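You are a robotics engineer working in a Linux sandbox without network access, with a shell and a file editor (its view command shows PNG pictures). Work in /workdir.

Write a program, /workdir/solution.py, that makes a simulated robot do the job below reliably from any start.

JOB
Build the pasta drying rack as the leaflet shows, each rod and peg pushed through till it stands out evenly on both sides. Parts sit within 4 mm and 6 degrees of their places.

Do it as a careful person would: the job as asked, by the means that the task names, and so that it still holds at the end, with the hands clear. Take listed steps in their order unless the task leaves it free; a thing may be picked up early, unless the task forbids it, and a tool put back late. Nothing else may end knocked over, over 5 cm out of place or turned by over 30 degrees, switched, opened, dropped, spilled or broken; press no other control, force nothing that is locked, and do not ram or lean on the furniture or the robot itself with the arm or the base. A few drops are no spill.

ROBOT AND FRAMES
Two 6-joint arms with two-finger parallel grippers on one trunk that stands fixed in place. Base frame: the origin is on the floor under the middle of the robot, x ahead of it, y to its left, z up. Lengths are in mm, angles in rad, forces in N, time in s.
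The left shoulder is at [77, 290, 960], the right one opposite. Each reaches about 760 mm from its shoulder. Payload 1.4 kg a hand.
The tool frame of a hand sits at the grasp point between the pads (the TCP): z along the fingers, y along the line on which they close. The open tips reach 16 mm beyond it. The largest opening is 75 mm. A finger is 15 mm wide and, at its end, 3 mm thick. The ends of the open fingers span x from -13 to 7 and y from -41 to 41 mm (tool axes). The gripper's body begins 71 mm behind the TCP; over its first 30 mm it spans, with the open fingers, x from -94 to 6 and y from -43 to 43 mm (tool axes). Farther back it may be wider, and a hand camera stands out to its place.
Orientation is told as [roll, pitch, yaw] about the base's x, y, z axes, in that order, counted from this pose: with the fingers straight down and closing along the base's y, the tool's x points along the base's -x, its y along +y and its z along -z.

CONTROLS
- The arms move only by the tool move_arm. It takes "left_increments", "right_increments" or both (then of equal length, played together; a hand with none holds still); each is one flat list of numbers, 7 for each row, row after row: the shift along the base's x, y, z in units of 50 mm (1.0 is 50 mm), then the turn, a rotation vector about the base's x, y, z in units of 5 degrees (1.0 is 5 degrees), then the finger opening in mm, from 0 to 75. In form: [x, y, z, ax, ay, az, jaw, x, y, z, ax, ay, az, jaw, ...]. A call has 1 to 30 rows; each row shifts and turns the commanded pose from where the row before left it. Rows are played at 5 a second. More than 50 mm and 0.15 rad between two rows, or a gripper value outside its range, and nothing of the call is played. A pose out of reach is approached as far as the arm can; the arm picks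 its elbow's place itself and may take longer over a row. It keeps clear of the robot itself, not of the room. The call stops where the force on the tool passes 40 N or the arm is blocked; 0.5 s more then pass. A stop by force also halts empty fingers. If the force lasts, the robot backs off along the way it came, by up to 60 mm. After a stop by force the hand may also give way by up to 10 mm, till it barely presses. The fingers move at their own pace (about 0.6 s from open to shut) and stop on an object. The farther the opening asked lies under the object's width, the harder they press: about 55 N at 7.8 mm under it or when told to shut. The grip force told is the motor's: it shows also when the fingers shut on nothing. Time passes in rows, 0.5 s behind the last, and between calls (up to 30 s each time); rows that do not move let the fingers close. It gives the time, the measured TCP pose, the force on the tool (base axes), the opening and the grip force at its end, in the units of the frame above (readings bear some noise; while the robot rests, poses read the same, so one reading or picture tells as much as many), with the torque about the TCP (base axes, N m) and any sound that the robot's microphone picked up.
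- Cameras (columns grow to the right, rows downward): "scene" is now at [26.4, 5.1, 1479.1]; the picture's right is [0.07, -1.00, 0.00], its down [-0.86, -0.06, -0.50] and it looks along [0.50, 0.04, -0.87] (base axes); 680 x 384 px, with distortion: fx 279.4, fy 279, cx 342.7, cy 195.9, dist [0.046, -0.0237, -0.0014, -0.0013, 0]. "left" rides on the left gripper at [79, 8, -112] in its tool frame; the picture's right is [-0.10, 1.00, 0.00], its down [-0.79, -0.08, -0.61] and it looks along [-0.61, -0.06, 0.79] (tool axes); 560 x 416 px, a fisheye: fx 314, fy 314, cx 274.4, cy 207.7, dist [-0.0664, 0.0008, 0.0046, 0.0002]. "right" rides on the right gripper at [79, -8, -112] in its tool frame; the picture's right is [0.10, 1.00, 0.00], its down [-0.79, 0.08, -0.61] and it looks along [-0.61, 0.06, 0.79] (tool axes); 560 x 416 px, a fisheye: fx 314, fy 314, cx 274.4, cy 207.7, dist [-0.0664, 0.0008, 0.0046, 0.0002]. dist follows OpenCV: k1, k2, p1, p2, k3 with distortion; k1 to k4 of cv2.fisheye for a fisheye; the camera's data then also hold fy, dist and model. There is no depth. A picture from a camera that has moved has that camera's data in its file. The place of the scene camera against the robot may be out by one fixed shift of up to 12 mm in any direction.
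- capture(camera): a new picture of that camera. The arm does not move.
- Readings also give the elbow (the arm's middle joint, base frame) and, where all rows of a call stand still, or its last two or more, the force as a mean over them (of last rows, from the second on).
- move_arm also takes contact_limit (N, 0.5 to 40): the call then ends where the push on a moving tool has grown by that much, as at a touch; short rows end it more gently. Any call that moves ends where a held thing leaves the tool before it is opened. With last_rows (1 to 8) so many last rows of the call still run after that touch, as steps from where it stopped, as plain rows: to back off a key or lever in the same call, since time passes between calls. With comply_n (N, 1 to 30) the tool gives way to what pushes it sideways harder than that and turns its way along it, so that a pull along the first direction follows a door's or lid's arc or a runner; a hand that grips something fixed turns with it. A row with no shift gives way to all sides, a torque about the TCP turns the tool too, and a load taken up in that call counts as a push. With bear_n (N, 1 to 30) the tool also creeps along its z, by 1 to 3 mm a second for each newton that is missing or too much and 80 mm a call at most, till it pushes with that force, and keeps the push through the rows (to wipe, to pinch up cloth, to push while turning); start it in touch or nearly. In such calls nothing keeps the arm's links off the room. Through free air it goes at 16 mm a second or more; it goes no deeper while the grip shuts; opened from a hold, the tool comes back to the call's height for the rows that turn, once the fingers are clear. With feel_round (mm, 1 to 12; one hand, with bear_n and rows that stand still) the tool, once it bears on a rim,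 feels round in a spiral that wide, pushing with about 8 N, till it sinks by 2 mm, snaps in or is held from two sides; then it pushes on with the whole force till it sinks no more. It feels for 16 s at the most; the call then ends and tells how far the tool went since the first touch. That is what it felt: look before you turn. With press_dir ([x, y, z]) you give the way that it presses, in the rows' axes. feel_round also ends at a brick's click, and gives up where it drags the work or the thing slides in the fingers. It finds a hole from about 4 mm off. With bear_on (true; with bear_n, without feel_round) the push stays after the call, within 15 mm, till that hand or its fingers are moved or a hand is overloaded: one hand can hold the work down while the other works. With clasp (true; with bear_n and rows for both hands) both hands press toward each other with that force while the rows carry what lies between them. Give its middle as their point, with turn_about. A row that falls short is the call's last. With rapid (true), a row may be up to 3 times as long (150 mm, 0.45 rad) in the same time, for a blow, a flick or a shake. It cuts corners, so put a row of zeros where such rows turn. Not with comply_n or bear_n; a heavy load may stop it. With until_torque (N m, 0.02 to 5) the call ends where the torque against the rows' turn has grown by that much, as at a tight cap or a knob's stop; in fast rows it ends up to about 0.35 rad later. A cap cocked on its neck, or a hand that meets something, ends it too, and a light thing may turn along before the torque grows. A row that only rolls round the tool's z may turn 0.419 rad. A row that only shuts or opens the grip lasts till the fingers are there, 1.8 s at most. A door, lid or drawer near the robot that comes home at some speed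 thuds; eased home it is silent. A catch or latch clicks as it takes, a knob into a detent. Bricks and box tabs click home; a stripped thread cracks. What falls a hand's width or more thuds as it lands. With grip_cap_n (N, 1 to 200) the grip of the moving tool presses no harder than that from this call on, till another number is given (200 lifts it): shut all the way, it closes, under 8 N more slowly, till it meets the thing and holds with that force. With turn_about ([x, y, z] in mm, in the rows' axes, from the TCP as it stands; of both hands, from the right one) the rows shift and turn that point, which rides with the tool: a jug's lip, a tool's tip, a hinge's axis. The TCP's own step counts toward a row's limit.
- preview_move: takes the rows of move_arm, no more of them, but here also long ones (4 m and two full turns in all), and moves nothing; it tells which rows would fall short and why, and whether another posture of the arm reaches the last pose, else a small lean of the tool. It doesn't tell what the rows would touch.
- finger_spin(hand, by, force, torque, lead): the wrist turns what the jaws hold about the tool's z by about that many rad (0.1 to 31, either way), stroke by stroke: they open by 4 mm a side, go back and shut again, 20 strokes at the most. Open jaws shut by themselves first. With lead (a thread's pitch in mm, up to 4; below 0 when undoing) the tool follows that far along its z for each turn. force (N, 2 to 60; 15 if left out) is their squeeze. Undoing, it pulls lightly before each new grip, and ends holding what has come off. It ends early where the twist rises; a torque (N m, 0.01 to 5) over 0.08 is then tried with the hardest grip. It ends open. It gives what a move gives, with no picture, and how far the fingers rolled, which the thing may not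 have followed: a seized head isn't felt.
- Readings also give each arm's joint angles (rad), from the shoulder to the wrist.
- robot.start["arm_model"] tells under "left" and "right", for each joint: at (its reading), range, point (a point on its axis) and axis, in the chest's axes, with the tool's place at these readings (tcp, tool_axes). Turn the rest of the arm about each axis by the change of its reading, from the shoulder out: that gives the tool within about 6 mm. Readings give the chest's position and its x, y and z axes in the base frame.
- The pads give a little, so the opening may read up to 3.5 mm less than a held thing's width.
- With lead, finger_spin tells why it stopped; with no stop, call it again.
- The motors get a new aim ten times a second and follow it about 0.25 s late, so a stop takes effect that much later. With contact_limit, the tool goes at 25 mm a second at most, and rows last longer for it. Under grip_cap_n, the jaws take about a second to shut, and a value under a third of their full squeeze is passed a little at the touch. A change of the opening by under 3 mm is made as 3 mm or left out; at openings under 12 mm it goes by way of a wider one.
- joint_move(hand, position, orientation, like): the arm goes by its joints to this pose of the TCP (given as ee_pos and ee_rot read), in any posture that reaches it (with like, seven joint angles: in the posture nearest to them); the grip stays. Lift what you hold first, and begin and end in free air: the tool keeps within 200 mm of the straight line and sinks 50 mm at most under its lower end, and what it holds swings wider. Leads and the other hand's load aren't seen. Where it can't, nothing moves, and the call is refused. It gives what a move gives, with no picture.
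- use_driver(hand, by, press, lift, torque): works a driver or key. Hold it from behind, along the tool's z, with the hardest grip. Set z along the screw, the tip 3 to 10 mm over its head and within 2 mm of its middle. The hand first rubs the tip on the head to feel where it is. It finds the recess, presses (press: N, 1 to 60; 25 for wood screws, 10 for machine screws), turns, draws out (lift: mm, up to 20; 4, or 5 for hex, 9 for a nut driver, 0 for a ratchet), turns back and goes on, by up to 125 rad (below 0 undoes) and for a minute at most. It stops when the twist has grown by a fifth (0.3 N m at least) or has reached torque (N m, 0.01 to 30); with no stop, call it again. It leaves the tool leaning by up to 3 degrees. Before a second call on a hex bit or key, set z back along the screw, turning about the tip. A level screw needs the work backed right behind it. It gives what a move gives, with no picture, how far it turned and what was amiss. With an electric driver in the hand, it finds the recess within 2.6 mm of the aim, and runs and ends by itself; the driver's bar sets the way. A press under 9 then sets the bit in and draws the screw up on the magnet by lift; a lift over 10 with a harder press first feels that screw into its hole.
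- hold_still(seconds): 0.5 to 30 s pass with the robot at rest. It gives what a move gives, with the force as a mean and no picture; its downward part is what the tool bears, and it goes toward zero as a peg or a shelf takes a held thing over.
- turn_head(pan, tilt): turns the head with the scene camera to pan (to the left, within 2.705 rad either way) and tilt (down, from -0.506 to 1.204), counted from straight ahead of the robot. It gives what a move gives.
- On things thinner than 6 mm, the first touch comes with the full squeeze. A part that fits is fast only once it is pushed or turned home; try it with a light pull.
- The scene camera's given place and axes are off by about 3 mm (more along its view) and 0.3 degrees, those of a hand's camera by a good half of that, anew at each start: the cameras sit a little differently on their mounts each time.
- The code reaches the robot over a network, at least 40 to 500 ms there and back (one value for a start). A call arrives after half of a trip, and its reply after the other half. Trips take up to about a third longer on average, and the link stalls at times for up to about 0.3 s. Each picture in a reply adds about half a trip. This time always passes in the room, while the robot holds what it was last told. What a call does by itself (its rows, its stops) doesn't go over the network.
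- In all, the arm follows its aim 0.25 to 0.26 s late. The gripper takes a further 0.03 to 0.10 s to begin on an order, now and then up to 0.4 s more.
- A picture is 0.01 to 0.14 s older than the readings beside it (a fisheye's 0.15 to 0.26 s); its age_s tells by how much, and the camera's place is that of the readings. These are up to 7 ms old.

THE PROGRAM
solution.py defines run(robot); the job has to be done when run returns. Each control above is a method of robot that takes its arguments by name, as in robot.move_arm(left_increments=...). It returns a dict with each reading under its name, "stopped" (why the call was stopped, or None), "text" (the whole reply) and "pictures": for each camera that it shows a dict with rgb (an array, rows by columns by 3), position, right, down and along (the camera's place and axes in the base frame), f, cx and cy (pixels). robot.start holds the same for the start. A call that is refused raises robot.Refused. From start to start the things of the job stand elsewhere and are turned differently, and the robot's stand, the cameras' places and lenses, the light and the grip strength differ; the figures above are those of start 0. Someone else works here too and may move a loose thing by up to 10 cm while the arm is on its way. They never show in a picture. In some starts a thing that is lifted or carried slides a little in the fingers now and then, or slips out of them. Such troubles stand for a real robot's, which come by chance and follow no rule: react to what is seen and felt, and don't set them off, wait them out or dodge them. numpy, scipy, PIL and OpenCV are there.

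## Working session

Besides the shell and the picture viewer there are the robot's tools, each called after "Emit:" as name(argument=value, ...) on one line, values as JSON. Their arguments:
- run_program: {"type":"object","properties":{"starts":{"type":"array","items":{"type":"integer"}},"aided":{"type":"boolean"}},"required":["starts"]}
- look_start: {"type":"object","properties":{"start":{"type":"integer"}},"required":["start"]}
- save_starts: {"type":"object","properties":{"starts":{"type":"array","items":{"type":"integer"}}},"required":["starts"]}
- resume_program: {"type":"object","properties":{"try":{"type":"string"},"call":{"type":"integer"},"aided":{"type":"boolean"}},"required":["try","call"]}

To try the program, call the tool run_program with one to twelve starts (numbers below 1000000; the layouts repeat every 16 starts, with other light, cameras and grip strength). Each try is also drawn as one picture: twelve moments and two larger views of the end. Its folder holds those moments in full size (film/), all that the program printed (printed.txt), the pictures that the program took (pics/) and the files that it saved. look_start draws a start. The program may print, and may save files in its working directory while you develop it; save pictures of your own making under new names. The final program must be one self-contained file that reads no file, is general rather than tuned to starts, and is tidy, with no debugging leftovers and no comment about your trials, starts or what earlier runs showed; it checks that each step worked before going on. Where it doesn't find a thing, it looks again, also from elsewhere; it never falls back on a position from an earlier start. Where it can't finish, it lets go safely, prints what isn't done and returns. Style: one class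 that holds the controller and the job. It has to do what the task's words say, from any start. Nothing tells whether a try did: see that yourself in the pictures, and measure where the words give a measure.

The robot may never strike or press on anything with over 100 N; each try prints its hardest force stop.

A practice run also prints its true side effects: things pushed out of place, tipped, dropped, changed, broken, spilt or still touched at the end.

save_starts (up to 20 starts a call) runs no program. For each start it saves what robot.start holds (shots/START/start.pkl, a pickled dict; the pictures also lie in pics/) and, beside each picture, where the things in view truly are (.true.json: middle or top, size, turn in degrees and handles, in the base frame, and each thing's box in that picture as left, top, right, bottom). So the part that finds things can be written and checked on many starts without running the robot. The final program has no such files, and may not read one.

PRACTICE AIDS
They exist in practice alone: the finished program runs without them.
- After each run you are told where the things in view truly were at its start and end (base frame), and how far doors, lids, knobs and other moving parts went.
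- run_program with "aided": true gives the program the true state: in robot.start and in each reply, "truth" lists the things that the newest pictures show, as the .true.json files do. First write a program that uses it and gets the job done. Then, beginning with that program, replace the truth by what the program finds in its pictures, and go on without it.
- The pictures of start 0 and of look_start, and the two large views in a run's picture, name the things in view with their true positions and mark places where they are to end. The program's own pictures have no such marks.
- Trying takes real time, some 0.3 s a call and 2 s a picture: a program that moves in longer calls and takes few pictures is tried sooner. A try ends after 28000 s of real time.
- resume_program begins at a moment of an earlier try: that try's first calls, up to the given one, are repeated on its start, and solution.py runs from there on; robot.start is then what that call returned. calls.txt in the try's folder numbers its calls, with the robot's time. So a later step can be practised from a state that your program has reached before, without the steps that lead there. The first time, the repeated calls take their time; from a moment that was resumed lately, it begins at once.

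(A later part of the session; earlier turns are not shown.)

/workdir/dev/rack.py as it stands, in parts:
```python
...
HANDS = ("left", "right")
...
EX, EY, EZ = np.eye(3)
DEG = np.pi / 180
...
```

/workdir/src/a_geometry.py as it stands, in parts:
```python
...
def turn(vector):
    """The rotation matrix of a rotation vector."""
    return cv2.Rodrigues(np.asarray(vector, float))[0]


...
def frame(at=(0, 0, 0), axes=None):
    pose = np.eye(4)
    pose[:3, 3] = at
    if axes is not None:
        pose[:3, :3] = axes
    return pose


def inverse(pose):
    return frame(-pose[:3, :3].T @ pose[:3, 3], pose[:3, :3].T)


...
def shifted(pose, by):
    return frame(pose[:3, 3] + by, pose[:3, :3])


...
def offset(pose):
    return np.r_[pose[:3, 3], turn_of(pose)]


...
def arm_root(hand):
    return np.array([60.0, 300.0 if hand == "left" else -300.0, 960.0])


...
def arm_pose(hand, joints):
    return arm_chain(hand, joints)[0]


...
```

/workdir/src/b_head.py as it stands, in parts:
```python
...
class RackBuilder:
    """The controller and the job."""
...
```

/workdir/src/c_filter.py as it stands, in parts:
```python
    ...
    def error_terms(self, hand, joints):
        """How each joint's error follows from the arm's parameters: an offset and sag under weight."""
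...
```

```bash
cd /workdir && cat src/a_geometry.py
```

```text
"""Builds the pasta drying rack: two uprights, the top beam, two locking pegs, five rods.

The arms' own readings are far coarser than the fits, so one Kalman filter holds the poses of
all parts and the errors of arms and cameras. It is fed with the parts' edges in the pictures
of all three cameras, and every fit is aimed, made and checked through it.
Lengths are in mm, angles in rad unless a name or a comment says degrees.
"""
from itertools import product
from types import SimpleNamespace

import cv2
import numpy as np
from scipy.ndimage import gaussian_filter1d
from scipy.spatial import ConvexHull
from scipy.spatial.transform import Rotation

HANDS = ("left", "right")
OTHER = {"left": "right", "right": "left"}
EX, EY, EZ = np.eye(3)
DEG = np.pi / 180

# The kit. All parts have the axes of the finished rack: x along the beam, y along the rods, z up.
TABLE_Z = 740.0  # first guess, refined by the filter
MORTISE_X = 112.0
ROD_PITCH = 38.0
FOOT_Z, SHOULDER_Z, PEG_HOLE_Z, TOP_Z = -101.0, 69.0, 103.6, 122.0  # on an upright
ROUND = {"rod": (6.0, 130.0), "peg": (5.0, 35.0)}  # radius, half length

# The arm. Joints: heading, shoulder, elbow, wrist pitch, wrist side, roll.
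JOINT_LOW = np.array([-2.5, -1.536, 0.035, -1.536, -1.536, -2.059])
JOINT_HIGH = np.array([2.5, 2.059, 3.054, 1.536, 1.536, 2.059])
UPPER_ARM, FOREARM, WRIST = 264.0, np.array([245.0, 0, 60]), 74.0
WRIST_TO_TCP = np.array([166.3, 0, -44.0])
TOOL_ON_WRIST = np.array([[0, 0, 1.0], [0, 1, 0], [-1, 0, 0]])
FINGERS_DOWN = np.diag([-1.0, 1, -1])


def unit(v):
    v = np.asarray(v, float)
    return v / np.maximum(np.linalg.norm(v, axis=-1, keepdims=True), 1e-12)


def turn(vector):
    """The rotation matrix of a rotation vector."""
    return cv2.Rodrigues(np.asarray(vector, float))[0]


def turn_of(matrix):
    """The rotation vector of a rotation matrix or a pose."""
    return Rotation.from_matrix(matrix[:3, :3]).as_rotvec()


def frame(at=(0, 0, 0), axes=None):
    pose = np.eye(4)
    pose[:3, 3] = at
    if axes is not None:
        pose[:3, :3] = axes
    return pose


def inverse(pose):
    return frame(-pose[:3, :3].T @ pose[:3, 3], pose[:3, :3].T)


def carry(pose, points):
    return np.asarray(points, float) @ pose[:3, :3].T + pose[:3, 3]


def shifted(pose, by):
    return frame(pose[:3, 3] + by, pose[:3, :3])


def nudge(step):
    """The pose of a small shift and turn, given as six numbers."""
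    return frame(step[:3], turn(step[3:]))


def offset(pose):
    return np.r_[pose[:3, 3], turn_of(pose)]


def blend(start, end, share):
    """The pose at a share of the straight way between two poses."""
    rotation = turn(share * turn_of(end[:3, :3] @ start[:3, :3].T)) @ start[:3, :3]
    return frame(start[:3, 3] + share * (end[:3, 3] - start[:3, 3]), rotation)


def adjoint(pose):
    """Maps a small motion in a pose's own axes to the same motion in its parent's."""
    matrix = np.zeros((6, 6))
    matrix[:3, :3] = matrix[3:, 3:] = pose[:3, :3]
    matrix[:3, 3:] = np.cross(pose[:3, 3], pose[:3, :3].T).T
    return matrix


def tool_axes(heading, lean, roll=0.0):
    """Fingers down, leaned toward a heading, and rolled about themselves."""
    return turn(EZ * heading) @ turn(-EY * lean) @ turn(EZ * roll) @ FINGERS_DOWN


def arm_root(hand):
    return np.array([60.0, 300.0 if hand == "left" else -300.0, 960.0])


def arm_chain(hand, joints):
    """The tool's pose, and a point and the axis of each joint."""
    axes = (EZ, EY, EY, EY, EZ, EX)
    links = (20 * EX, UPPER_ARM * EZ, FOREARM, WRIST * EX, 0 * EX, WRIST_TO_TCP)
    angles = joints - np.array([0, 0, np.pi / 2, 0, 0, 0])
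    rotation, point, points, directions = np.eye(3), arm_root(hand), [], []
    for axis, link, angle in zip(axes, links, angles):
        points.append(point)
        directions.append(rotation @ axis)
        rotation = rotation @ turn(axis * angle)
        point = point + rotation @ link
    return frame(point, rotation @ TOOL_ON_WRIST), np.array(points), np.array(directions)


def arm_pose(hand, joints):
    return arm_chain(hand, joints)[0]


def arm_joints(hand, pose):
    """Joint angles for a pose, and the room left in reach and joint range (mm, below 0: none)."""
    rotation = pose[:3, :3] @ TOOL_ON_WRIST.T
    wrist = pose[:3, 3] - rotation @ WRIST_TO_TCP - arm_root(hand)
    heading = np.arctan2(wrist[1], wrist[0])
    m = turn(-EZ * heading) @ rotation
    pitch = np.arctan2(-m[2, 0], m[0, 0])
    out = np.hypot(wrist[0], wrist[1]) - 20 - WRIST * np.cos(pitch)
    up = wrist[2] + WRIST * np.sin(pitch)
    a, b, span = UPPER_ARM, np.linalg.norm(FOREARM), np.hypot(out, up)
    shoulder = np.arctan2(out, up) - np.arccos(np.clip((a * a + span * span - b * b) / (2 * a * span), -1, 1))
    elbow = np.arccos(np.clip((span * span - a * a - b * b) / (2 * a * b), -1, 1)) + np.arctan2(FOREARM[2], FOREARM[0])
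    bend = (pitch - shoulder - elbow + 1.5 * np.pi) % (2 * np.pi) - np.pi
    joints = np.array([heading, shoulder, elbow, bend, np.arcsin(np.clip(m[1, 0], -1, 1)), np.arctan2(-m[1, 2], m[1, 1])])
    return joints, min(a + b - span, 150 * min((joints - JOINT_LOW).min(), (JOINT_HIGH - joints).min()))


def camera_pose(picture):
    u, _, v = np.linalg.svd(np.array([picture["right"], picture["down"], picture["along"]], float).T)
    return frame(picture["position"], u @ v)


def project(picture, points):
    """Pixels of points given in the camera's axes."""
    x, y, z = np.moveaxis(points, -1, 0)
    k = picture["dist"]
    if picture["model"] == "fisheye":
        radius = np.maximum(np.hypot(x, y), 1e-9)
        angle = np.arctan2(radius, z)
        s = np.minimum(angle * angle, 1.5)
        scale = angle * (1 + s * (k[0] + s * (k[1] + s * (k[2] + s * k[3])))) / radius
        u, v = x * scale, y * scale
    else:
        a, b = x / np.maximum(z, 1), y / np.maximum(z, 1)
        s = np.minimum(a * a + b * b, 2.5)
        scale = 1 + s * (k[0] + s * (k[1] + s * k[4]))
        u = a * scale + 2 * k[2] * a * b + k[3] * (s + 2 * a * a)
        v = b * scale + k[2] * (s + 2 * b * b) + 2 * k[3] * a * b
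    return np.stack([picture["f"] * u + picture["cx"], picture["fy"] * v + picture["cy"]], -1)


def in_view(picture, pixels, border=6):
    height, width = picture["rgb"].shape[:2]
    u, v = pixels[..., 0], pixels[..., 1]
    inside = (u > border) & (v > border) & (u < width - 1 - border) & (v < height - 1 - border)
    if picture["model"] == "fisheye":
        inside &= np.hypot(u - picture["cx"], v - picture["cy"]) < 305 - border
    return inside


def colours_at(image, pixels):
    pixels = pixels.astype(np.float32)
    return cv2.remap(image, pixels[..., 0], pixels[..., 1], cv2.INTER_LINEAR, borderMode=cv2.BORDER_REPLICATE)


def warmth(colours):
    """Above 0.1 on wood, about 0 on the robot, below 0 on the table."""
    return (colours[..., 0] - colours[..., 2]) / (colours[..., 0] + colours[..., 2] + 20)


def solid(points):
    """The planes of the convex hull of points; inside, all give values below 0."""
    return np.unique(ConvexHull(np.array(points, float)).equations.round(6), axis=0)


def corners(low, high):
    return np.array(list(product(*zip(low, high))), float)


def moved_solid(pose, planes):
    normals = planes[:, :3] @ pose[:3, :3].T
    return np.c_[normals, planes[:, 3] - normals @ pose[:3, 3]]


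def hides(planes, eye, points, margin):
    """Whether a solid, grown by a margin, lies between the eye and each point."""
    start = planes[:, :3] @ eye + planes[:, 3] - margin
    rate = (points - eye) @ planes[:, :3].T
    rate[np.abs(rate) < 1e-9] = 1e-9
    share = -start / rate
    enter, leave = np.where(rate < 0, share, 0).max(1), np.where(rate > 0, share, 1).min(1)
    return enter < np.minimum(leave, 1)


def straight_edge(start, end, face, other, kind="box", step=4.0):
    """Samples of an edge, a row each: point, direction, both faces' normals, length, kind."""
    start, end = np.array(start, float), np.array(end, float)
    length = np.linalg.norm(end - start)
    count = max(2, int(round((length - 2) / step)))
    shares = (1 + (np.arange(count) + 0.5) * (length - 2) / count) / length
    code = ("box", "rim", "outline").index(kind)
    return [np.r_[start + s * (end - start), unit(end - start), face, other, length / count, code] for s in shares]


def box_edges(low, high, keep=lambda point: True):
    rows, bounds = [], np.array([low, high], float)
    for axis, i, j in product(range(3), (0, 1), (0, 1)):
        u, v = (axis + 1) % 3, (axis + 2) % 3
        ends = bounds.copy()
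        ends[:, u], ends[:, v] = bounds[i, u], bounds[j, v]
        rows += straight_edge(*ends, np.eye(3)[u] * (2 * i - 1), np.eye(3)[v] * (2 * j - 1))
    return [row for row in rows if keep(row[:3])]


def mortise_edges(half_height):
    rows = []
    for x, side, wall in product((-MORTISE_X, MORTISE_X), (-1, 1), (EX, EY, -EX, -EY)):
        middle, along = np.array([x, 0, side * half_height]) + 11.3 * wall, 11.3 * np.cross(EZ, wall)
        rows += straight_edge(middle - along, middle + along, side * EZ, -wall, "rim", 2.5)
    return rows


def ring_edges(middle, radius, face, other, code):
    """Samples of a circle about y; face and other give the normals as (radial, axial)."""
    rows = []
    for angle in np.arange(16) * np.pi / 8:
        out = np.array([np.cos(angle), 0, np.sin(angle)])
        normals = [unit(n[0] * out + n[1] * EY) for n in (face, other)]
        rows.append(np.r_[middle + radius * out, np.cross(EY, out), *normals, radius * np.pi / 8, code])
    return rows


def make_shape(boxes, edges=(), solids=None):
    """A shape: its edges, its convex solids, and points all over its surface with their normals."""
    skin = []
    for (low, high), axis, side in product(boxes, range(3), (0, 1)):
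        ticks = [np.linspace(a, b, int((b - a) // 9) + 2) for a, b in zip(low, high)]
        ticks[axis] = [(low, high)[side][axis]]
        skin += [np.r_[point, np.eye(3)[axis] * (2 * side - 1)] for point in product(*ticks)]
    skin = np.array(skin)
    return SimpleNamespace(edges=np.array(edges).reshape(-1, 14), skin=skin[:, :3], normals=skin[:, 3:],
                           solids=solids or [solid(corners(*box)) for box in boxes],
                           radius=np.linalg.norm(skin[:, :3], axis=1).max())


def round_shape(radius, half):
    edges = []
    for side in (-1, 1):
        edges += ring_edges(EY * side * (half - 1.5), radius, (1, 0), (1, side), 2)
        edges += ring_edges(EY * side * half, radius - 1.5, (0, side), (1, side), 2)
    prism = [(radius * np.cos(a), y, radius * np.sin(a)) for a in np.arange(12) * np.pi / 6 for y in (-half, half)]
    inner = radius * 0.75
    return make_shape([((-inner, -half, -inner), (inner, half, inner))], edges, [solid(prism)])


def kit_shapes():
    base, beam = ((-140, -75, -11), (140, 75, 11)), ((-135, -20, -14), (135, 20, 14))
    body, tenons = ((-18, -11, FOOT_Z), (18, 11, SHOULDER_Z)), ((-11, -11, -TOP_Z), (11, 11, TOP_Z))
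    beam_edges = box_edges(*beam) + mortise_edges(14)
    upright_edges = box_edges(*body, keep=lambda p: abs(p[0]) > 11.5)
    upright_edges += box_edges(*tenons, keep=lambda p: p[2] > SHOULDER_Z + 1 or -TOP_Z + 3 < p[2] < FOOT_Z - 1)
    for out in (EX, EY, -EX, -EY):
        along, chamfer = np.cross(EZ, out), unit(out - EZ)
        for reach, z, face in ((9, -TOP_Z, -EZ), (11, 2 - TOP_Z, out)):
            middle = reach * out + z * EZ
            upright_edges += straight_edge(middle - reach * along, middle + reach * along, face, chamfer, "outline", 3)
    for side in (-1, 1):
        upright_edges += ring_edges(np.array([0, 11 * side, PEG_HOLE_Z]), 5.3, (0, side), (-1, 0), 1)
        for hole in range(-2, 3):
            beam_edges += ring_edges(np.array([hole * ROD_PITCH, 20 * side, 0]), 6.3, (0, side), (-1, 0), 1)
    return {
        "base": make_shape([base], box_edges(*base) + mortise_edges(11)),
        "beam": make_shape([beam], beam_edges),
        "upright": make_shape([body, tenons], upright_edges),
        "rod": round_shape(*ROUND["rod"]),
        "peg": round_shape(*ROUND["peg"]),
    }


def finger_corners(side):
    outline = [(7, 0, 16), (7, 3, 16), (-8, 0, 16), (-8, 3, 16), (7, 0, -71), (7, 24, -71), (7, 24, -52),
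               (-72, 0, -71), (-72, 22, -71)]
    return np.array(outline, float) * (1, side, 1)


SHAPES = kit_shapes()
FINGERS = {side: solid(finger_corners(side)) for side in (-1, 1)}
PALM = [solid(corners(*box)) for box in (
    ((-94, -44, -92), (7, 44, -63)),  # the plate that the fingers run on
    ((-76, -32, -200), (-12, 32, -92)),  # the motors
    ((-12, -14, -130), (70, 14, -108)),  # the camera's stalk
)]
CAMERA_BOX = solid(corners((-16, -16, -28), (16, 16, 2)))  # in the camera's axes
```

```bash
cd /workdir && cat src/b_head.py src/c_filter.py
```

```text
# The filter's idea of the arms.
LINK_WEIGHTS = (12.0, 10.0, 6.0, 9.0)  # N: upper arm, forearm, wrist, hand
JOINT_OFFSET = np.array([0.02, 0.03, 0.03, 0.05, 0.03, 0.03])
JOINT_SAG = np.array([0, 0.003, 0.005, 0.02, 0.02, 0.02])  # rad for each N m
JOINT_PLAY = np.array([0.002, 0.002, 0.002, 0.003, 0.003, 0.003])
TOOL_WANDER = np.array([1.0, 1.0, 1.0, 0.3, 0.3, 0.3])
FLAT = (0.1, 0.1, 0.1, 0.03, 0.03, 0.03)


class RackBuilder:
    """The controller and the job."""

    def __init__(self, robot):
        self.robot, self.reading = robot, robot.start
        self.random = np.random.default_rng(0)
        self.frames, self.arms, self.cov = {}, {}, np.zeros((0, 0))
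        self.add_frame("table", None, frame((0, 0, TABLE_Z)), (0, 0, 3, 0, 0, 0))
        for hand in HANDS:
            tool = self.read_tool(hand)
            joints = arm_joints(hand, tool)[0]
            arm = SimpleNamespace(span=self.add_states(12), errors=np.zeros(12), joints=joints, command=tool,
                                  gap=self.reading[hand + "_finger_gap"], jaw=75.0, holds=None)
            self.arms[hand] = arm
            arm.terms = self.error_terms(hand, joints)
            self.cov[arm.span, arm.span] = np.diag(np.r_[JOINT_OFFSET, JOINT_SAG] ** 2)
            self.add_frame(hand, None, np.eye(4), TOOL_WANDER)
            mount = inverse(tool) @ camera_pose(self.reading["pictures"][hand])
            self.add_frame(hand + " camera", hand, mount, (1.5, 1.5, 1.5, 0.2, 0.2, 0.2))
        self.add_frame("scene camera", None, camera_pose(self.reading["pictures"]["scene"]), (7, 7, 8, 0.35, 0.35, 0.35))

    def read_tool(self, hand):
        axes = Rotation.from_euler("xyz", self.reading[hand + "_ee_rot"]).as_matrix() @ FINGERS_DOWN
        return frame(self.reading[hand + "_ee_pos"], axes)

    def take_reading(self, reply):
        self.reading = reply
        for hand in HANDS:
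            self.follow_arm(hand, arm_joints(hand, self.read_tool(hand))[0])
            self.arms[hand].gap = reply[hand + "_finger_gap"]
        return reply

    # ---------------------------------------------------------------- the filter

    def add_frame(self, name, parent, pose, spread, kind=None):
        """Takes a frame into the filter, with its pose in its parent and that pose's spread."""
        if name not in self.frames:
            self.frames[name] = SimpleNamespace(span=self.add_states(6))
        entry = self.frames[name]
        entry.parent, entry.pose, entry.kind = parent, pose, kind
        self.cov[entry.span, :] = self.cov[:, entry.span] = 0
        self.loosen(name, spread)

    def add_states(self, count):
        first = len(self.cov)
        self.cov = np.pad(self.cov, (0, count))
        return slice(first, first + count)

    def loosen(self, name, spread, about=(0, 0, 0)):
        """Allows that a frame has moved: shifts (mm) and turns (degrees) in its own axes."""
        span, lever = self.frames[name].span, adjoint(frame(about))
        self.cov[span, span] += lever @ np.diag((np.array(spread, float) * (1, 1, 1, DEG, DEG, DEG)) ** 2) @ lever.T

    def error_terms(self, hand, joints):
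        """How each joint's error follows from the arm's parameters: an offset and sag under weight."""
        tool, points, axes = arm_chain(hand, joints)
        masses = [(points[1] + points[2]) / 2, (points[2] + points[3]) / 2, points[4], carry(tool, (-44, 0, -100))]
        torques = np.zeros(6)
        for first, centre, weight in zip((2, 3, 4, 6), masses, LINK_WEIGHTS):
            torques[:first] += weight / 1000 * (np.cross(axes, centre - points)[:first] @ -EZ)
        return np.c_[np.eye(6), np.diag(torques)]

    def true_joints(self, hand, joints):
        return joints + self.error_terms(hand, joints) @ self.arms[hand].errors

    def locate(self, name):
        """A frame's pose in the base frame, and how its small motions follow from the states."""
        entry = self.frames[name]
        if name in HANDS:
            arm = self.arms[name]
            pose, points, axes = arm_chain(name, arm.joints + arm.terms @ arm.errors)
            slope = np.zeros((6, len(self.cov)))
            slope[:, arm.span] = np.c_[np.cross(points, axes), axes].T @ arm.terms
        elif entry.parent:
            pose, slope = self.locate(entry.parent)
        else:
            pose, slope = np.eye(4), np.zeros((6, len(self.cov)))
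        pose = pose @ entry.pose
        slope[:, entry.span] += adjoint(pose)
        return pose, slope

    def pose(self, name):
        return self.locate(name)[0]

    def relation(self, name, to, at=(0, 0, 0)):
        """The pose of a point of one frame in another, and its slope in that point's axes."""
        (pose, slope), (origin, origin_slope) = self.locate(name), self.locate(to)
        pose = pose @ frame(at)
        return inverse(origin) @ pose, adjoint(inverse(pose)) @ (slope - origin_slope)

    def doubt(self, name, to, at=(0, 0, 0)):
        slope = self.relation(name, to, at)[1]
        return np.sqrt(np.maximum(np.einsum("ij,jk,ik->i", slope, self.cov, slope), 0))

    def attach(self, name, parent):
        """From now on the frame rides on another one."""
        entry = self.frames[name]
        entry.pose, slope = self.relation(name, parent)
        change = np.eye(len(self.cov))
        change[entry.span] = slope
        self.cov, entry.parent = change @ self.cov @ change.T, parent

    def snapshot(self):
        return {n: f.pose for n, f in self.frames.items()}, {h: a.errors for h, a in self.arms.items()}

    def apply(self, snapshot, step):
        for name, pose in snapshot[0].items():
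            self.frames[name].pose = pose @ nudge(step[self.frames[name].span])
        for hand, errors in snapshot[1].items():
            self.arms[hand].errors = errors + step[self.arms[hand].span]

    def assume(self, name, to, pose, spread, at=(0, 0, 0)):
        """Feeds in that a point of a frame has a known pose in another; None leaves an axis free."""
        known = [i for i, s in enumerate(spread) if s is not None]
        noise = np.array([spread[i] * (1 if i < 3 else DEG) for i in known])
        actual, slope = self.relation(name, to, at)
        miss, slope = offset(inverse(actual) @ pose)[known], slope[known]
        gain = self.cov @ slope.T @ np.linalg.inv(slope @ self.cov @ slope.T + np.diag(noise ** 2))
        self.apply(self.snapshot(), gain @ miss)
        self.cov = self.cov - gain @ slope @ self.cov
        self.cov = (self.cov + self.cov.T) / 2

    def follow_arm(self, hand, joints):
        """Takes in new joint readings; the farther an arm went, the less its old error holds."""
        arm, entry = self.arms[hand], self.frames[hand]
        way = np.abs(joints - arm.joints)
        arm.joints, arm.terms = joints, self.error_terms(hand, joints)
        if way.max() < 0.003:
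            return
        first = arm.span.start
        self.cov[first:first + 6, first:first + 6] += np.diag(JOINT_PLAY ** 2 * np.minimum(way / 0.15, 1))
        keep = np.exp(-way.sum() / 0.6)
        entry.pose = nudge(keep * offset(entry.pose))
        self.cov[entry.span, :] *= keep
        self.cov[:, entry.span] *= keep
        self.loosen(hand, np.sqrt(1 - keep ** 2) * TOOL_WANDER + (0.1, 0.1, 0.1, 0.03, 0.03, 0.03), about=(0, 0, -100))

    # ---------------------------------------------------------------- seeing

    def parts(self):
        return [name for name, entry in self.frames.items() if entry.kind]

    def hand_solids(self, hand, tool, gap):
        """The fingers, the gripper's body and the camera of a hand at a pose."""
        fingers = [moved_solid(tool @ frame(EY * side * gap / 2), FINGERS[side]) for side in (-1, 1)]
        camera = moved_solid(tool @ self.frames[hand + " camera"].pose, CAMERA_BOX)
        return fingers + [moved_solid(tool, planes) for planes in PALM] + [camera]

    def screens(self, camera, poses):
        """What can hide an edge from a camera: solids with margins, and the arms' links."""
        solids, links = [], []
        for name, pose in poses.items():
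            if self.frames[name].kind:
                solids += [(moved_solid(pose, planes), -0.4) for planes in SHAPES[self.frames[name].kind].solids]
        for hand in HANDS:
            own = self.hand_solids(hand, poses[hand], self.arms[hand].gap)
            if hand == camera:
                solids += [(planes, 1.0) for planes in own[:3]]
            else:
                solids += [(planes, 2.0) for planes in own[:2]] + [(planes, 6.0) for planes in own[2:]]
                points = arm_chain(hand, self.arms[hand].joints)[1]
                links += [np.linspace(points[i], points[i + 1], 6) for i in (1, 2, 3)]
        return solids, np.vstack(links)

    @staticmethod
    def unhidden(screens, eye, points):
        solids, links = screens
        seen = np.ones(len(points), bool)
        for planes, margin in solids:
            seen &= ~hides(planes, eye, points, margin)
        rays, centres = points - eye, links - eye
        share = np.clip(rays @ centres.T / (rays * rays).sum(1)[:, None], 0, 1)
        return seen & (np.linalg.norm(share[..., None] * rays[:, None] - centres, axis=2) > 50).all(1)

    @staticmethod
    def facing_edges(kind, eye):
        """The edge samples of a shape that face an eye: point, direction, way into the part, length, crease."""
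        rows = SHAPES[kind].edges
        point, along, face, other, length, code = *np.split(rows[:, :12], 4, 1), rows[:, 12], rows[:, 13]
        view = unit(eye - point)
        a, b = (view * face).sum(1), (view * other).sum(1)
        crease = (a > 0) & (b > 0)
        shown = np.where(code == 1, a > 0.2, (np.maximum(a, b) > 0.1) & ((code == 0) | ~crease))
        sliver = np.where(code == 0, (np.minimum(a, b) > 0) & (np.minimum(a, b) < 0.07), False)
        keep = shown & ~sliver
        found = [point[keep], along[keep], -(face + other)[keep], length[keep], (crease & (code == 0))[keep]]
        found[2][(code == 1)[keep]] = -other[keep & (code == 1)]
        if kind in ROUND:
            radius, half = ROUND[kind]
            toward, distance = unit(eye * (1, 0, 1)), max(np.hypot(eye[0], eye[2]), radius * 1.5)
            ticks = np.arange(3 - half, half - 2.9, 4.0)[:, None] * EY
            for side in (-1, 1):
                out = radius / distance * toward + side * np.sqrt(1 - (radius / distance) ** 2) * np.cross(EY, toward)
                count = len(ticks)
                more = [ticks + radius * out, np.tile(EY, (count, 1)), np.tile(-out, (count, 1)),
                        np.full(count, 4.0), np.zeros(count, bool)]
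                found = [np.concatenate(pair) for pair in zip(found, more)]
        return found

    def expected_edges(self, camera, picture, names):
        """Where the filter expects edges in a picture, and how they move with the states."""
        located = {name: self.locate(name) for name in self.parts() + list(HANDS)}
        view, view_slope = self.locate(camera + " camera")
        screens, into = self.screens(camera, {n: pose for n, (pose, _) in located.items()}), inverse(view)
        rows = []
        for index, name in enumerate(names):
            pose = located[name][0]
            point, along, inward, length, crease = self.facing_edges(self.frames[name].kind, carry(inverse(pose), view[:3, 3]))
            rows.append(np.c_[carry(pose, point), along @ pose[:3, :3].T, inward @ pose[:3, :3].T, length, crease,
                              np.full(len(point), index)])
        rows = np.vstack(rows)
        local = carry(into, rows[:, :3])
        rows = rows[in_view(picture, project(picture, local)) & (local[:, 2] > 25)]
        rows = rows[self.unhidden(screens, view[:3, 3], rows[:, :3])]
        points, owner = rows[:, :3], rows[:, 11].astype(int)
        pixels = project(picture, carry(into, points))
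        by_point = np.stack([project(picture, carry(into, points + 0.01 * axis)) - pixels for axis in np.eye(3)], -1) / 0.01
        along, inward = (np.einsum("nij,nj->ni", by_point, rows[:, k:k + 3]) for k in (3, 6))
        normal = unit(along[:, ::-1] * (1, -1))
        normal *= np.where((normal * inward).sum(1) > 0, -1, 1)[:, None]
        by_motion = np.concatenate([by_point, np.cross(points[:, None], by_point)], 2)
        slope = np.zeros((len(rows), 2, len(self.cov)))
        for index, name in enumerate(names):
            slope[owner == index] = by_motion[owner == index] @ (located[name][1] - view_slope)
        return SimpleNamespace(pixels=pixels, normal=normal, slope=slope, owner=owner, crease=rows[:, 10] > 0,
                               length=np.linalg.norm(along, axis=1) * rows[:, 9], points=points)

    @staticmethod
    def find_edges(image, edges, reach):
        """For each expected edge, how far out along its normal a fitting one lies, and how strong it is."""
        ticks = np.arange(-np.ceil(reach.max()) - 3, np.ceil(reach.max()) + 3.1, 0.5)
        line = edges.pixels[:, None] + ticks[None, :, None] * edges.normal[:, None]
        across = edges.normal[:, None, ::-1] * (1, -1)
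        profile = sum(colours_at(image, line + k * across) for k in (-1.2, 0, 1.2)) / 3
        strength = 2 * np.linalg.norm(gaussian_filter1d(profile, 1.4, axis=1, order=1), axis=2)
        wooden = warmth(profile) > 0.06
        middle = strength[:, 4:-4]
        peak = (middle > strength[:, 3:-5]) & (middle >= strength[:, 5:-3]) & (middle > 2.5) & wooden[:, :-8]
        peak &= wooden[:, 8:] | ~edges.crease[:, None]
        spread = ticks[4:-4] / reach[:, None]
        score = peak * np.sqrt(np.minimum(middle, 30)) * np.exp(-1.2 * spread ** 2) * (np.abs(spread) <= 1)
        rows, best = np.arange(len(score)), score.argmax(1) + 4
        a, b, c = (strength[rows, best + k] for k in (-1, 0, 1))
        return ticks[best] + 0.25 * (a - c) / np.minimum(a - 2 * b + c, -1e-6), b * (score.max(1) > 0)

    @staticmethod
    def edge_distances(image):
        """For eight ways that an edge can face, the distance to the nearest edge of wood facing so."""
        smooth = cv2.GaussianBlur(image, (0, 0), 0.9)
        dx, dy = cv2.Sobel(smooth, cv2.CV_32F, 1, 0), cv2.Sobel(smooth, cv2.CV_32F, 0, 1)
        channel = (dx * dx + dy * dy).argmax(2)[..., None]
        dx, dy = (np.take_along_axis(d, channel, 2)[..., 0] for d in (dx, dy))
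        v, u = np.nonzero(cv2.Canny(dx.astype(np.int16), dy.astype(np.int16), 22, 45, L2gradient=True))
        pixels, normal = np.c_[u, v], unit(np.c_[dx[v, u], dy[v, u]])
        pixels, normal = np.vstack([pixels, pixels]), np.vstack([normal, -normal])
        wooden = warmth(colours_at(image, (pixels - 2.5 * normal)[:, None][:32000])[:, 0]) > 0.08
        pixels, normal = pixels[:32000][wooden], normal[:32000][wooden]
        maps = np.ones((8, *image.shape[:2]), np.uint8)
        for way in range(8):
            facing = normal @ (np.cos(way * np.pi / 4), np.sin(way * np.pi / 4)) > 0.85
            maps[way, pixels[facing, 1], pixels[facing, 0]] = 0
        return np.array([cv2.distanceTransform(m, cv2.DIST_L2, 3) for m in maps])

    def search_states(self, distances, edges, start):
        """A sampling search, within the filter's doubt, for states that lay the expected edges on real ones."""
        count = min(len(edges.pixels), 350)
        chosen = self.random.choice(len(edges.pixels), count, replace=False, p=edges.length / edges.length.sum())
        values, vectors = np.linalg.eigh(self.cov)
        root = vectors * np.sqrt(np.maximum(values, 0))
        flow = edges.slope[chosen].reshape(2 * count, -1)
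        _, sizes, modes = np.linalg.svd(flow @ root, full_matrices=False)
        sizes = sizes / np.sqrt(count)
        basis = root @ modes[:np.clip((sizes > 0.4).sum(), 2, 14)].T
        origin, flow = edges.pixels[chosen].ravel() - flow @ start, flow @ basis
        way = np.round(np.arctan2(*edges.normal[chosen].T[::-1]) / (np.pi / 4)).astype(int) % 8
        height, width = distances.shape[1:]
        draws = self.random.normal(0, 1.2, (2500, basis.shape[1]))
        for cap in np.geomspace(np.clip(sizes[0], 4, 14), 2.5, 8):
            pixels = (origin + draws @ flow.T + 0.5).astype(np.int32)
            near = distances[way, np.clip(pixels[:, 1::2], 0, height - 1), np.clip(pixels[:, ::2], 0, width - 1)]
            cost = np.minimum(near / cap, 1).mean(1) + 0.004 * (draws ** 2).sum(1)
            best = draws[np.argsort(cost)[:40]]
            parents = best[self.random.integers(0, 40, (3, 700))]
            jitter = self.random.normal(0, 1, parents[0].shape) * np.minimum(0.25 * cap / sizes[:basis.shape[1]], 0.4)
            draws = np.vstack([best, parents[0] + 0.5 * (parents[1] - parents[2]) + jitter])
        return basis @ best[0]

    def fit_picture(self, camera, picture, names):
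        """Updates the filter with a picture. Gives, for each part, the share of its expected edges
        that was found and their length in pixels."""
        image = picture["rgb"].astype(np.float32)
        prior, step, result = self.snapshot(), np.zeros(len(self.cov)), {name: (0.0, 0.0) for name in names}
        cov, distances = self.cov, None
        for reach in (None, None, 5.0, 3.5, 2.5, 2.0):
            edges = self.expected_edges(camera, picture, names)
            if len(edges.pixels) < 12:
                self.apply(prior, 0 * step)
                return result
            slope = np.einsum("ni,nij->nj", edges.normal, edges.slope)
            doubt = np.sqrt(np.maximum(((slope @ self.cov) * slope).sum(1), 0))
            if reach is None:
                if np.percentile(doubt, 90) > (2.0 if distances is None else 7.0):
                    distances = self.edge_distances(image) if distances is None else distances
                    step = self.search_states(distances, edges, step)
                    self.apply(prior, step)
                continue
            miss, strength = self.find_edges(image, edges, np.minimum(1.8 + 3 * doubt, reach))
            weight = np.minimum(edges.length / 6, 1) * (strength > 0) / (0.6 ** 2 + (4 / np.maximum(strength, 1)) ** 2)
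            bulge = (edges.owner[:, None] == np.arange(len(names))) * ~edges.crease[:, None] * 0.25
            target, left = miss + slope @ step, miss
            for _ in range(4):
                robust = weight / (1 + (left / (0.22 * reach)) ** 2) ** 1.5
                coupling, own = slope.T @ (robust[:, None] * bulge), 1 + robust @ bulge ** 2
                information = slope.T @ (robust[:, None] * slope) - coupling @ (coupling / own).T
                pull = slope.T @ (robust * target) - coupling @ ((robust * target) @ bulge / own)
                cov = np.linalg.solve(np.eye(len(step)) + self.cov @ information, self.cov)
                step = cov @ pull
                left = target - slope @ step
                left = left - bulge @ ((robust * left) @ bulge / own)
            self.apply(prior, step)
        self.cov = (cov + cov.T) / 2
        good = (strength > 0) & (np.abs(left) < 0.9)
        for index, name in enumerate(names):
            length = edges.length * (edges.owner == index)
            result[name] = (length @ good / max(length.sum(), 1), length.sum())
        self.last_fit = (edges, good, miss)
        return result
```

```bash
cd /workdir && cat dev/util.py dev/t2.py dev/t3.py solution.py dev/build.py; ls runs/007_start0 | head -30
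```

```text
from rack import *
import pickle, json, glob, time
np.set_printoptions(suppress=True, precision=2, linewidth=200)
KIND={'rack base':'base','top beam':'beam','upright':'upright','locking peg':'peg','drying rod':'rod'}
def seed_truth(c,things,s=1.0):
    n={}
    for t in things:
        k=KIND.get(t['name'])
        if not k: continue
        n[k]=n.get(k,-1)+1; name=k if k in('base','beam') else f'{k} {n[k]}'
        y=t['yaw']*DEG; sp=(s,s,.1,.03,.03,.5*s)
        if k=='upright': R=turn(EZ*y)@np.array([[0,0,1.],[1,0,0],[0,1,0]]); sp=(s,.1,s,.03,.5*s,.03)
        else:
            y=(y+np.pi/2+np.pi/2)%np.pi-np.pi/2; R=turn(EZ*y)
        if k in ROUND: sp=(s,s,.5,.1,0,.5*s)
        c.add_frame(name,'table',frame(np.array(t['centre'])-(0,0,740),R),sp,k)
def true_things(i):
    T={}
    for cam in ['scene','left','right']:
        for t in json.load(open(f'/workdir/shots/{i}/pics/000_{cam}.true.json'))['things']: T[(t['name'],tuple(t['centre']))]=t
    return list(T.values())
def overlay(c,cam,pic,z=1,fit=None):
    im=cv2.resize(np.ascontiguousarray(pic['rgb']),None,fx=z,fy=z,interpolation=cv2.INTER_CUBIC)
    e,good,miss=fit or c.last_fit
    for p,g in zip(e.pixels,good):
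        u,v=((p+.5)*z-.5).round().astype(int); im[v,u]=(0,255,0) if g else (255,0,0)
        if not g or z>1: im[v:v+2,u:u+2]=im[v,u]
    return im if cam=='scene' else np.ascontiguousarray(im[::-1,::-1])
def mosaic(ims,cols=3,path='/workdir/pics/m.png',scale=1):
    h=max(i.shape[0] for i in ims); w=max(i.shape[1] for i in ims); rows=-(-len(ims)//cols)
    M=np.zeros((rows*h,cols*w,3),'u1')
    for k,i in enumerate(ims): M[k//cols*h:k//cols*h+i.shape[0],k%cols*w:k%cols*w+i.shape[1]]=i
    if scale!=1: M=cv2.resize(M,None,fx=scale,fy=scale,interpolation=cv2.INTER_AREA)
    cv2.imwrite(path,M[:,:,::-1])
def fmt(res): return ' '.join(f"{n.replace(' ','')[:1]+n.replace(' ','')[-1]}:{s:.2f}/{l:.0f}" for n,(s,l) in res.items() if l>20)
from util import *
import sys, copy
out=[]
for st in (0,4,13):
    log=pickle.load(open(f'../runs/007_start{st}/log.pkl','rb'))
    c=RackBuilder(SimpleNamespace(start=log[0][1])); seed_truth(c,true_things(st),.4); c.cov[:6,:6]=0
    caps=[e for e in log if e[0]=='cap' and e[2]!='scene']
    for ps in range(2):
      rec=[]
      for k,e in enumerate(caps):
        c.take_reading(e[3]); cam=e[2]; p=e[1]['pictures'][cam]
        if ps==1:
            for h in HANDS:
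                for sp in (c.arms[h].span,c.frames[h+' camera'].span): c.cov[sp,:]=0; c.cov[:,sp]=0
                c.frames[h+' camera'].pose=inverse(RackBuilder.read_tool(SimpleNamespace(reading=log[0][1]),h))@camera_pose(log[0][1]['pictures'][h])
            c.frames[cam].pose=inverse(arm_pose(cam,c.true_joints(cam,c.arms[cam].joints)))@prev[k]@inverse(c.frames[cam+' camera'].pose)
        c.loosen(cam,(4,4,4,1,1,1) if ps==0 else (3,3,3,1,1,1),about=(0,0,-100))
        names=[n for n in c.parts() if 'peg' not in n]
        best=None; s0=c.snapshot(); c0=c.cov.copy()
        for a in range(4):
            c.apply(s0,np.zeros(len(c0))); c.cov=c0.copy(); res=c.fit_picture(cam,p,names)
            L=sum(l for s,l in res.values()); sh=sum(s*l for s,l in res.values())/max(L,1)
            if best is None or sh>best[0]: best=(sh,L,c.snapshot(),c.cov)
            if sh>.92: break
        if best[0]>.85: c.apply(best[2],np.zeros(len(c0))); c.cov=best[3]
        else: c.apply(s0,np.zeros(len(c0))); c.cov=c0
        rec.append(dict(st=st,h=cam,q=c.arms[cam].joints,C=c.pose(cam+' camera'),C0=camera_pose(p),E=c.read_tool(cam),sh=best[0],L=best[1],d=c.doubt(cam+' camera','table')))
      prev=[r['C'] for r in rec]
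    out+=rec; print(st,np.array([r['sh'] for r in rec]))
pickle.dump(out,open('calib.pkl','wb'))
for r in out[:56]:
    if r['sh']>.85:
        T=r['C']@inverse(r['C0'])@r['E']; print(r['h'][0],(r['q']/DEG).round(),((arm_joints(r['h'],T)[0]-r['q'])*1000).round(),r['d'][:3].max().round(1))
from util import *
out=pickle.load(open('calib.pkl','rb'))
for st,h in ((0,'left'),(4,'left'),(13,'right')):
    print(st,h)
    for k,r in enumerate(out):
        if r['sh']>.88 and r['st']==st and r['h']==h and k%28%3!=2:
            D=r['C']@inverse(r['C0']); T=D@r['E']; w=turn_of(D)
            print((r['q']/DEG).round(),r['E'][:3,3].round(),'dp',(T[:3,3]-r['E'][:3,3]).round(1),'w',w/DEG,'w arm',turn(-EZ*r['q'][0])@w/DEG)
import sys; sys.path.insert(0,'/workdir/dev')
from ctl import *
def run(robot):
    c=Ctl(robot); rng=np.random.default_rng(int(robot.start['left_ee_pos'][0]*10))
    tr=robot.start['truth']; cmd={h:c.T(h) for h in('left','right')}
    B=[t['centre'] for t in tr if t['name']=='rack base'][0]
    def go(h,q):
        q0=ik(h,cmd[h])[0]; n=int(np.ceil(max(abs(q-q0).sum()/.13,2)))
        P=[fk(h,q0+(q-q0)*k/n) for k in range(1,n+1)]; P+=[P[-1]]*2
        for i in range(0,len(P),30): c.play(h,P[i:i+30],start=P[i-1] if i else cmd[h])
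        cmd[h]=P[-1]
    def safe(h,q):
        q0=ik(h,cmd[h])[0]
        for f in np.linspace(0,1,15):
            T=fk(h,q0+(q-q0)*f); P=app(T,[[0,40,16],[0,-40,16],[90,0,-115],[-94,45,-70],[-94,-45,-70]])
            if P[:,2].min()<815 or P[:,0].max()>B[0]+110: return False
        return True
    home={h:ik(h,pose([300,s*480,1020],0,10))[0] for h,s in(('left',1),('right',-1))}
    for h in home: go(h,home[h])
    c.cap('scene')
    for h,s in(('left',1),('right',-1)):
        k=0
        while k<28:
            q0=ik(h,cmd[h])[0]
            if k%3==2: q=q0+rng.normal(0,.03,6); T=fk(h,q)
            else:
                T=pose([rng.uniform(330,660),B[1]+s*rng.uniform(-30,330),rng.uniform(835,1000)],-s*rng.uniform(-20,70),rng.uniform(0,60),rng.uniform(-100,100))
            q,sl,mg=ik(h,T)
            if sl<15 or mg<.1 or not safe(h,q): continue
            C=T@T_(Ry(-.42),[79,0,-112]); 
            if C[2,2]>-.3: continue
            hitp=C[:3,3]+C[:3,2]*(750-C[2,3])/C[2,2]
            if abs(hitp[0]-B[0]+20)>130 or not -20<s*(hitp[1]-B[1])<330: continue
            go(h,q); c.cap(h); k+=1
        go(h,ik(h,pose([380,s*330,1050],0,20))[0]); go(h,home[h])
    c.cap('scene'); c.save()
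import glob
open('/workdir/dev/rack.py','w').write(''.join(open(f).read() for f in sorted(glob.glob('/workdir/src/*.py'))))
calls.txt
film
film.png
log.pkl
pics
printed.txt
solution.py
```

View /workdir/start0/pics/000_scene.png

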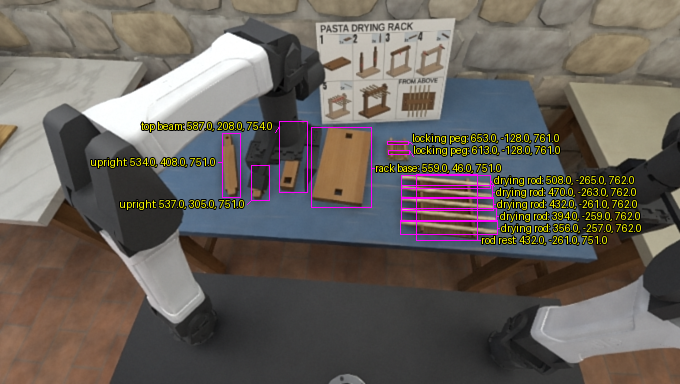

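```bash
cd /workdir/dev && cat > t4.py <<'EOF'
from util import *
from scipy.optimize import least_squares
out=pickle.load(open('calib.pkl','rb'))
c=RackBuilder.__new__(RackBuilder)
def model(h,r,p,use):
    q=r['q']; k=0; P={}
    for n,m in use: P[n]=p[k:k+m]; k+=m
    terms=c.error_terms(h,q); tq=np.diag(terms[:,6:])
    qq=q+P.get('off',0)+P.get('sag',0)*tq+P.get('gain',0)*q
    T=arm_pose(h,qq)
    if 'tilt' in P:
        R=frame(arm_root(h),turn(EZ*qq[0])); T=R@frame((0,0,0),turn(EX*P['tilt'][0]))@inverse(R)@T
    if 'brot' in P:
        R=frame(arm_root(h)); T=R@frame((0,0,0),turn(P['brot']))@inverse(R)@T
    if 'bt' in P: T=shifted(T,P['bt']*300)
    if 'trot' in P: T=T@frame((0,0,0),turn(P['trot']))
    if 'tt' in P: T=T@frame(P['tt']*300)
    return T@inverse(arm_pose(h,q))@r['C0']
sets={
 'off':[('off',6)],
 'off+bt':[('off',6),('bt',3)],
 'off+bt+tt':[('off',6),('bt',3),('tt',3)],
 'off+bt+tt+trot':[('off',6),('bt',3),('tt',3),('trot',3)],
 'off+bt+tt+brot':[('off',6),('bt',3),('tt',3),('brot',3)],
 'off+bt+tt+tilt':[('off',6),('bt',3),('tt',3),('tilt',1)],
 'off+sag+bt+tt':[('off',6),('sag',6),('bt',3),('tt',3)],
 'off+sag+bt+tt+brot+trot':[('off',6),('sag',6),('bt',3),('tt',3),('brot',3),('trot',3)],
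 'all':[('off',6),('sag',6),('gain',6),('bt',3),('tt',3),('brot',3),('trot',3),('tilt',1)],
}
for name,use in sets.items():
    print('==',name)
    for st in (0,4,13):
        for h in HANDS:
            R=[r for r in out if r['st']==st and r['h']==h and r['sh']>.88 and r['d'][:3].max()<1.5]
            def res(p):
                e=np.array([offset(inverse(r['C'])@model(h,r,p,use)) for r in R]); return np.r_[(e*(1,1,1,250,250,250)).ravel(),p*15]
            s=least_squares(res,np.zeros(sum(m for n,m in use)),loss='soft_l1')
            e=s.fun[:6*len(R)].reshape(-1,6)
            k=0; txt=''
            for n,m in use: txt+=f' {n} {(s.x[k:k+m]*(300 if n in ("bt","tt") else 1000)).round().astype(int)}'; k+=m
            print(st,h[0],len(R),'rms mm %.2f deg %.2f'%(np.sqrt((e[:,:3]**2).mean()),np.sqrt((e[:,3:]**2).mean())/250/DEG),txt if len(use)<7 else '')
EOF
python t4.py
```

```text
== off
0 l 26 rms mm 5.69 deg 0.23  off [  9  78 -95 129   5   1]
0 r 27 rms mm 1.55 deg 0.16  off [  3 -25  35 -41  -7  30]
4 l 27 rms mm 1.29 deg 0.17  off [-16  13 -20  26  38  -4]
4 r 26 rms mm 2.64 deg 0.22  off [  9  36 -40  39 -31 -87]
13 l 25 rms mm 1.25 deg 0.19  off [-13   1  -6  14  48 -70]
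13 r 28 rms mm 2.21 deg 0.24  off [-23  19 -26  45  25  37]
== off+bt
0 l 26 rms mm 1.40 deg 0.22  off [  3  -3   6 109   7  -4] bt [24 -1 -3]
0 r 27 rms mm 0.81 deg 0.16  off [  3  -4   8 -36  -7  30] bt [-6 -1  1]
4 l 27 rms mm 0.73 deg 0.16  off [-4 -9  5 23 37  8] bt [ 5 -5 -1]
4 r 26 rms mm 1.48 deg 0.22  off [ 10  -3  10  30 -32 -85] bt [ 9  4 -2]
13 l 25 rms mm 1.04 deg 0.18  off [-10  -3  14  -2  46 -66] bt [ 2 -2  4]
13 r 28 rms mm 1.07 deg 0.21  off [-7 -2  8 31 20 52] bt [ 8 -5  1]
== off+bt+tt
0 l 26 rms mm 1.35 deg 0.21  off [  2  -4   6 110   7  -5] bt [25 -1 -6] tt [ 0  1 -2]
0 r 27 rms mm 0.62 deg 0.16  off [  2  -3  11 -40  -7  29] bt [-7 -2  4] tt [-1  0  3]
4 l 27 rms mm 0.70 deg 0.16  off [-5 -9  6 23 37  7] bt [ 5 -5 -3] tt [ 0  0 -2]
4 r 26 rms mm 1.07 deg 0.22  off [  8  -5  10  31 -32 -88] bt [ 9  4 -1] tt [-1  1  2]
13 l 25 rms mm 0.88 deg 0.18  off [ -8   0   6   3  46 -64] bt [ 1 -2  1] tt [ 0 -1 -2]
13 r 28 rms mm 0.84 deg 0.21  off [-9 -2  7 32 21 50] bt [ 9 -3  0] tt [ 1  0 -2]
== off+bt+tt+trot
0 l 26 rms mm 1.33 deg 0.21  off [  2  -3   4 112   7  -2] bt [25 -1 -6] tt [ 0  0 -2] trot [ 0 -3 -2]
0 r 27 rms mm 0.63 deg 0.13  off [  1  -2  11 -38  -7  14] bt [-7 -1  4] tt [-1  1  2] trot [ 0 -4 14]
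4 l 27 rms mm 0.71 deg 0.16  off [-5 -8  5 24 37  4] bt [ 5 -5 -3] tt [ 0  0 -2] trot [ 0 -2  4]
4 r 26 rms mm 1.06 deg 0.21  off [  8  -5   9  32 -33 -45] bt [ 9  4 -1] tt [-2 -1  2] trot [ -2  -2 -44]
13 l 25 rms mm 0.89 deg 0.14  off [ -9   1   6   3  45 -33] bt [ 1 -2  2] tt [ 0 -2 -2] trot [ -3  -2 -31]
13 r 28 rms mm 0.83 deg 0.17  off [-8 -2  7 33 21 26] bt [ 9 -4  0] tt [ 1  1 -2] trot [ 2 -4 25]
== off+bt+tt+brot
0 l 26 rms mm 1.35 deg 0.15  off [  1   6   9 109   1  -7] bt [26 -1 -6] tt [ 0  1 -2] brot [  5 -13   1]
0 r 27 rms mm 0.63 deg 0.16  off [  1  -3  11 -41  -5  30] bt [-7 -2  5] tt [-1  0  3] brot [-2  0  1]
4 l 27 rms mm 0.65 deg 0.14  off [-2  0  8 22 32  7] bt [ 6 -5 -3] tt [ 0  0 -2] brot [  4 -11  -2]
4 r 26 rms mm 0.77 deg 0.14  off [  4   6  14  31 -22 -87] bt [10  4 -1] tt [-1  1  2] brot [ -2 -19   4]
13 l 25 rms mm 0.72 deg 0.15  off [ -4   7   8   3  39 -68] bt [ 2 -1  1] tt [ 0 -1 -2] brot [  5 -11  -4]
13 r 28 rms mm 0.66 deg 0.15  off [-5 13  9 31 28 53] bt [ 9 -4  0] tt [ 1  0 -1] brot [ -3 -17  -5]
== off+bt+tt+tilt
0 l 26 rms mm 1.35 deg 0.21  off [  2  -5   7 109   3  -5] bt [25 -1 -5] tt [ 0  1 -2] tilt [4]
0 r 27 rms mm 0.62 deg 0.16  off [  2  -3  11 -40  -5  30] bt [-7 -2  4] tt [-1  0  3] tilt [-2]
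4 l 27 rms mm 0.68 deg 0.16  off [-4 -9  6 23 33  8] bt [ 5 -5 -3] tt [ 0  0 -2] tilt [4]
4 r 26 rms mm 1.05 deg 0.22  off [  7  -5  10  31 -28 -88] bt [ 9  4 -1] tt [-1  1  2] tilt [-4]
13 l 25 rms mm 0.84 deg 0.18  off [ -7   0   6   3  39 -65] bt [ 1 -2  1] tt [ 0 -1 -2] tilt [7]
13 r 28 rms mm 0.76 deg 0.20  off [-11  -2   7  33  28  51] bt [ 9 -4 -1] tt [ 1  0 -2] tilt [-8]
== off+sag+bt+tt
0 l 26 rms mm 1.31 deg 0.20  off [  1  -9 -14 110   8  -6] sag [  0   0   4   1 -13   0] bt [25 -1 -6] tt [ 0  1 -2]
0 r 27 rms mm 0.60 deg 0.15  off [  1  -9   7 -38  -6  28] sag [0 0 0 5 2 0] bt [-7 -1  3] tt [-1  0  3]
4 l 27 rms mm 0.70 deg 0.15  off [ -5 -13   8  23  37   7] sag [  0   0  -1   6 -10   0] bt [ 5 -5 -3] tt [ 0  0 -2]
4 r 26 rms mm 0.80 deg 0.19  off [  7 -25 -36  32 -32 -89] sag [  0   2   9  -1 -19   0] bt [9 5 0] tt [-2  1  3]
13 l 25 rms mm 0.78 deg 0.16  off [ -9  -9 -18   4  46 -65] sag [ 0  1  5  5 -7  0] bt [ 2 -2  1] tt [ 0 -1 -1]
13 r 28 rms mm 0.83 deg 0.19  off [ -8 -12   5  34  20  51] sag [  0   1   0   4 -15   0] bt [10 -3 -2] tt [ 1  0 -2]
== off+sag+bt+tt+brot+trot
0 l 26 rms mm 1.28 deg 0.13  off [  1  -1  -3 110   1  -4] sag [0 1 3 2 9 0] bt [26 -1 -6] tt [ 0  1 -2] brot [  4 -17   1] trot [ 0 -2 -4]
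0 r 27 rms mm 0.58 deg 0.11  off [  0 -12  12 -36  -4  14] sag [0 1 0 5 2 0] bt [-6 -1  3] tt [-1  1  2] brot [-2 -1  0] trot [ 0 -4 14]
4 l 27 rms mm 0.64 deg 0.13  off [-2 -3  7 22 32  4] sag [0 0 0 7 6 0] bt [ 6 -5 -3] tt [ 0  0 -1] brot [  4 -13  -2] trot [ 1 -1  4]
4 r 26 rms mm 0.65 deg 0.11  off [  3  -5  -2  32 -25 -44] sag [ 0  1  3  5 13  0] bt [10  5 -1] tt [-2 -1  3] brot [  1 -21   3] trot [ -2  -2 -43]
13 l 25 rms mm 0.67 deg 0.10  off [ -5   2  -3   3  40 -35] sag [ 0  1  2  5 10  0] bt [ 2 -1  1] tt [ 0 -2 -1] brot [  2 -13  -5] trot [ -2  -1 -33]
13 r 28 rms mm 0.62 deg 0.10  off [-4  8  4 32 29 27] sag [ 0  1  1  4 22  0] bt [10 -4 -1] tt [ 1  1 -1] brot [ -1 -22  -4] trot [ 1 -3 26]
== all
0 l 26 rms mm 1.03 deg 0.14 
0 r 27 rms mm 0.51 deg 0.11 
4 l 27 rms mm 0.62 deg 0.12 
4 r 26 rms mm 0.65 deg 0.10 
13 l 25 rms mm 0.57 deg 0.10 
13 r 28 rms mm 0.60 deg 0.10 
```

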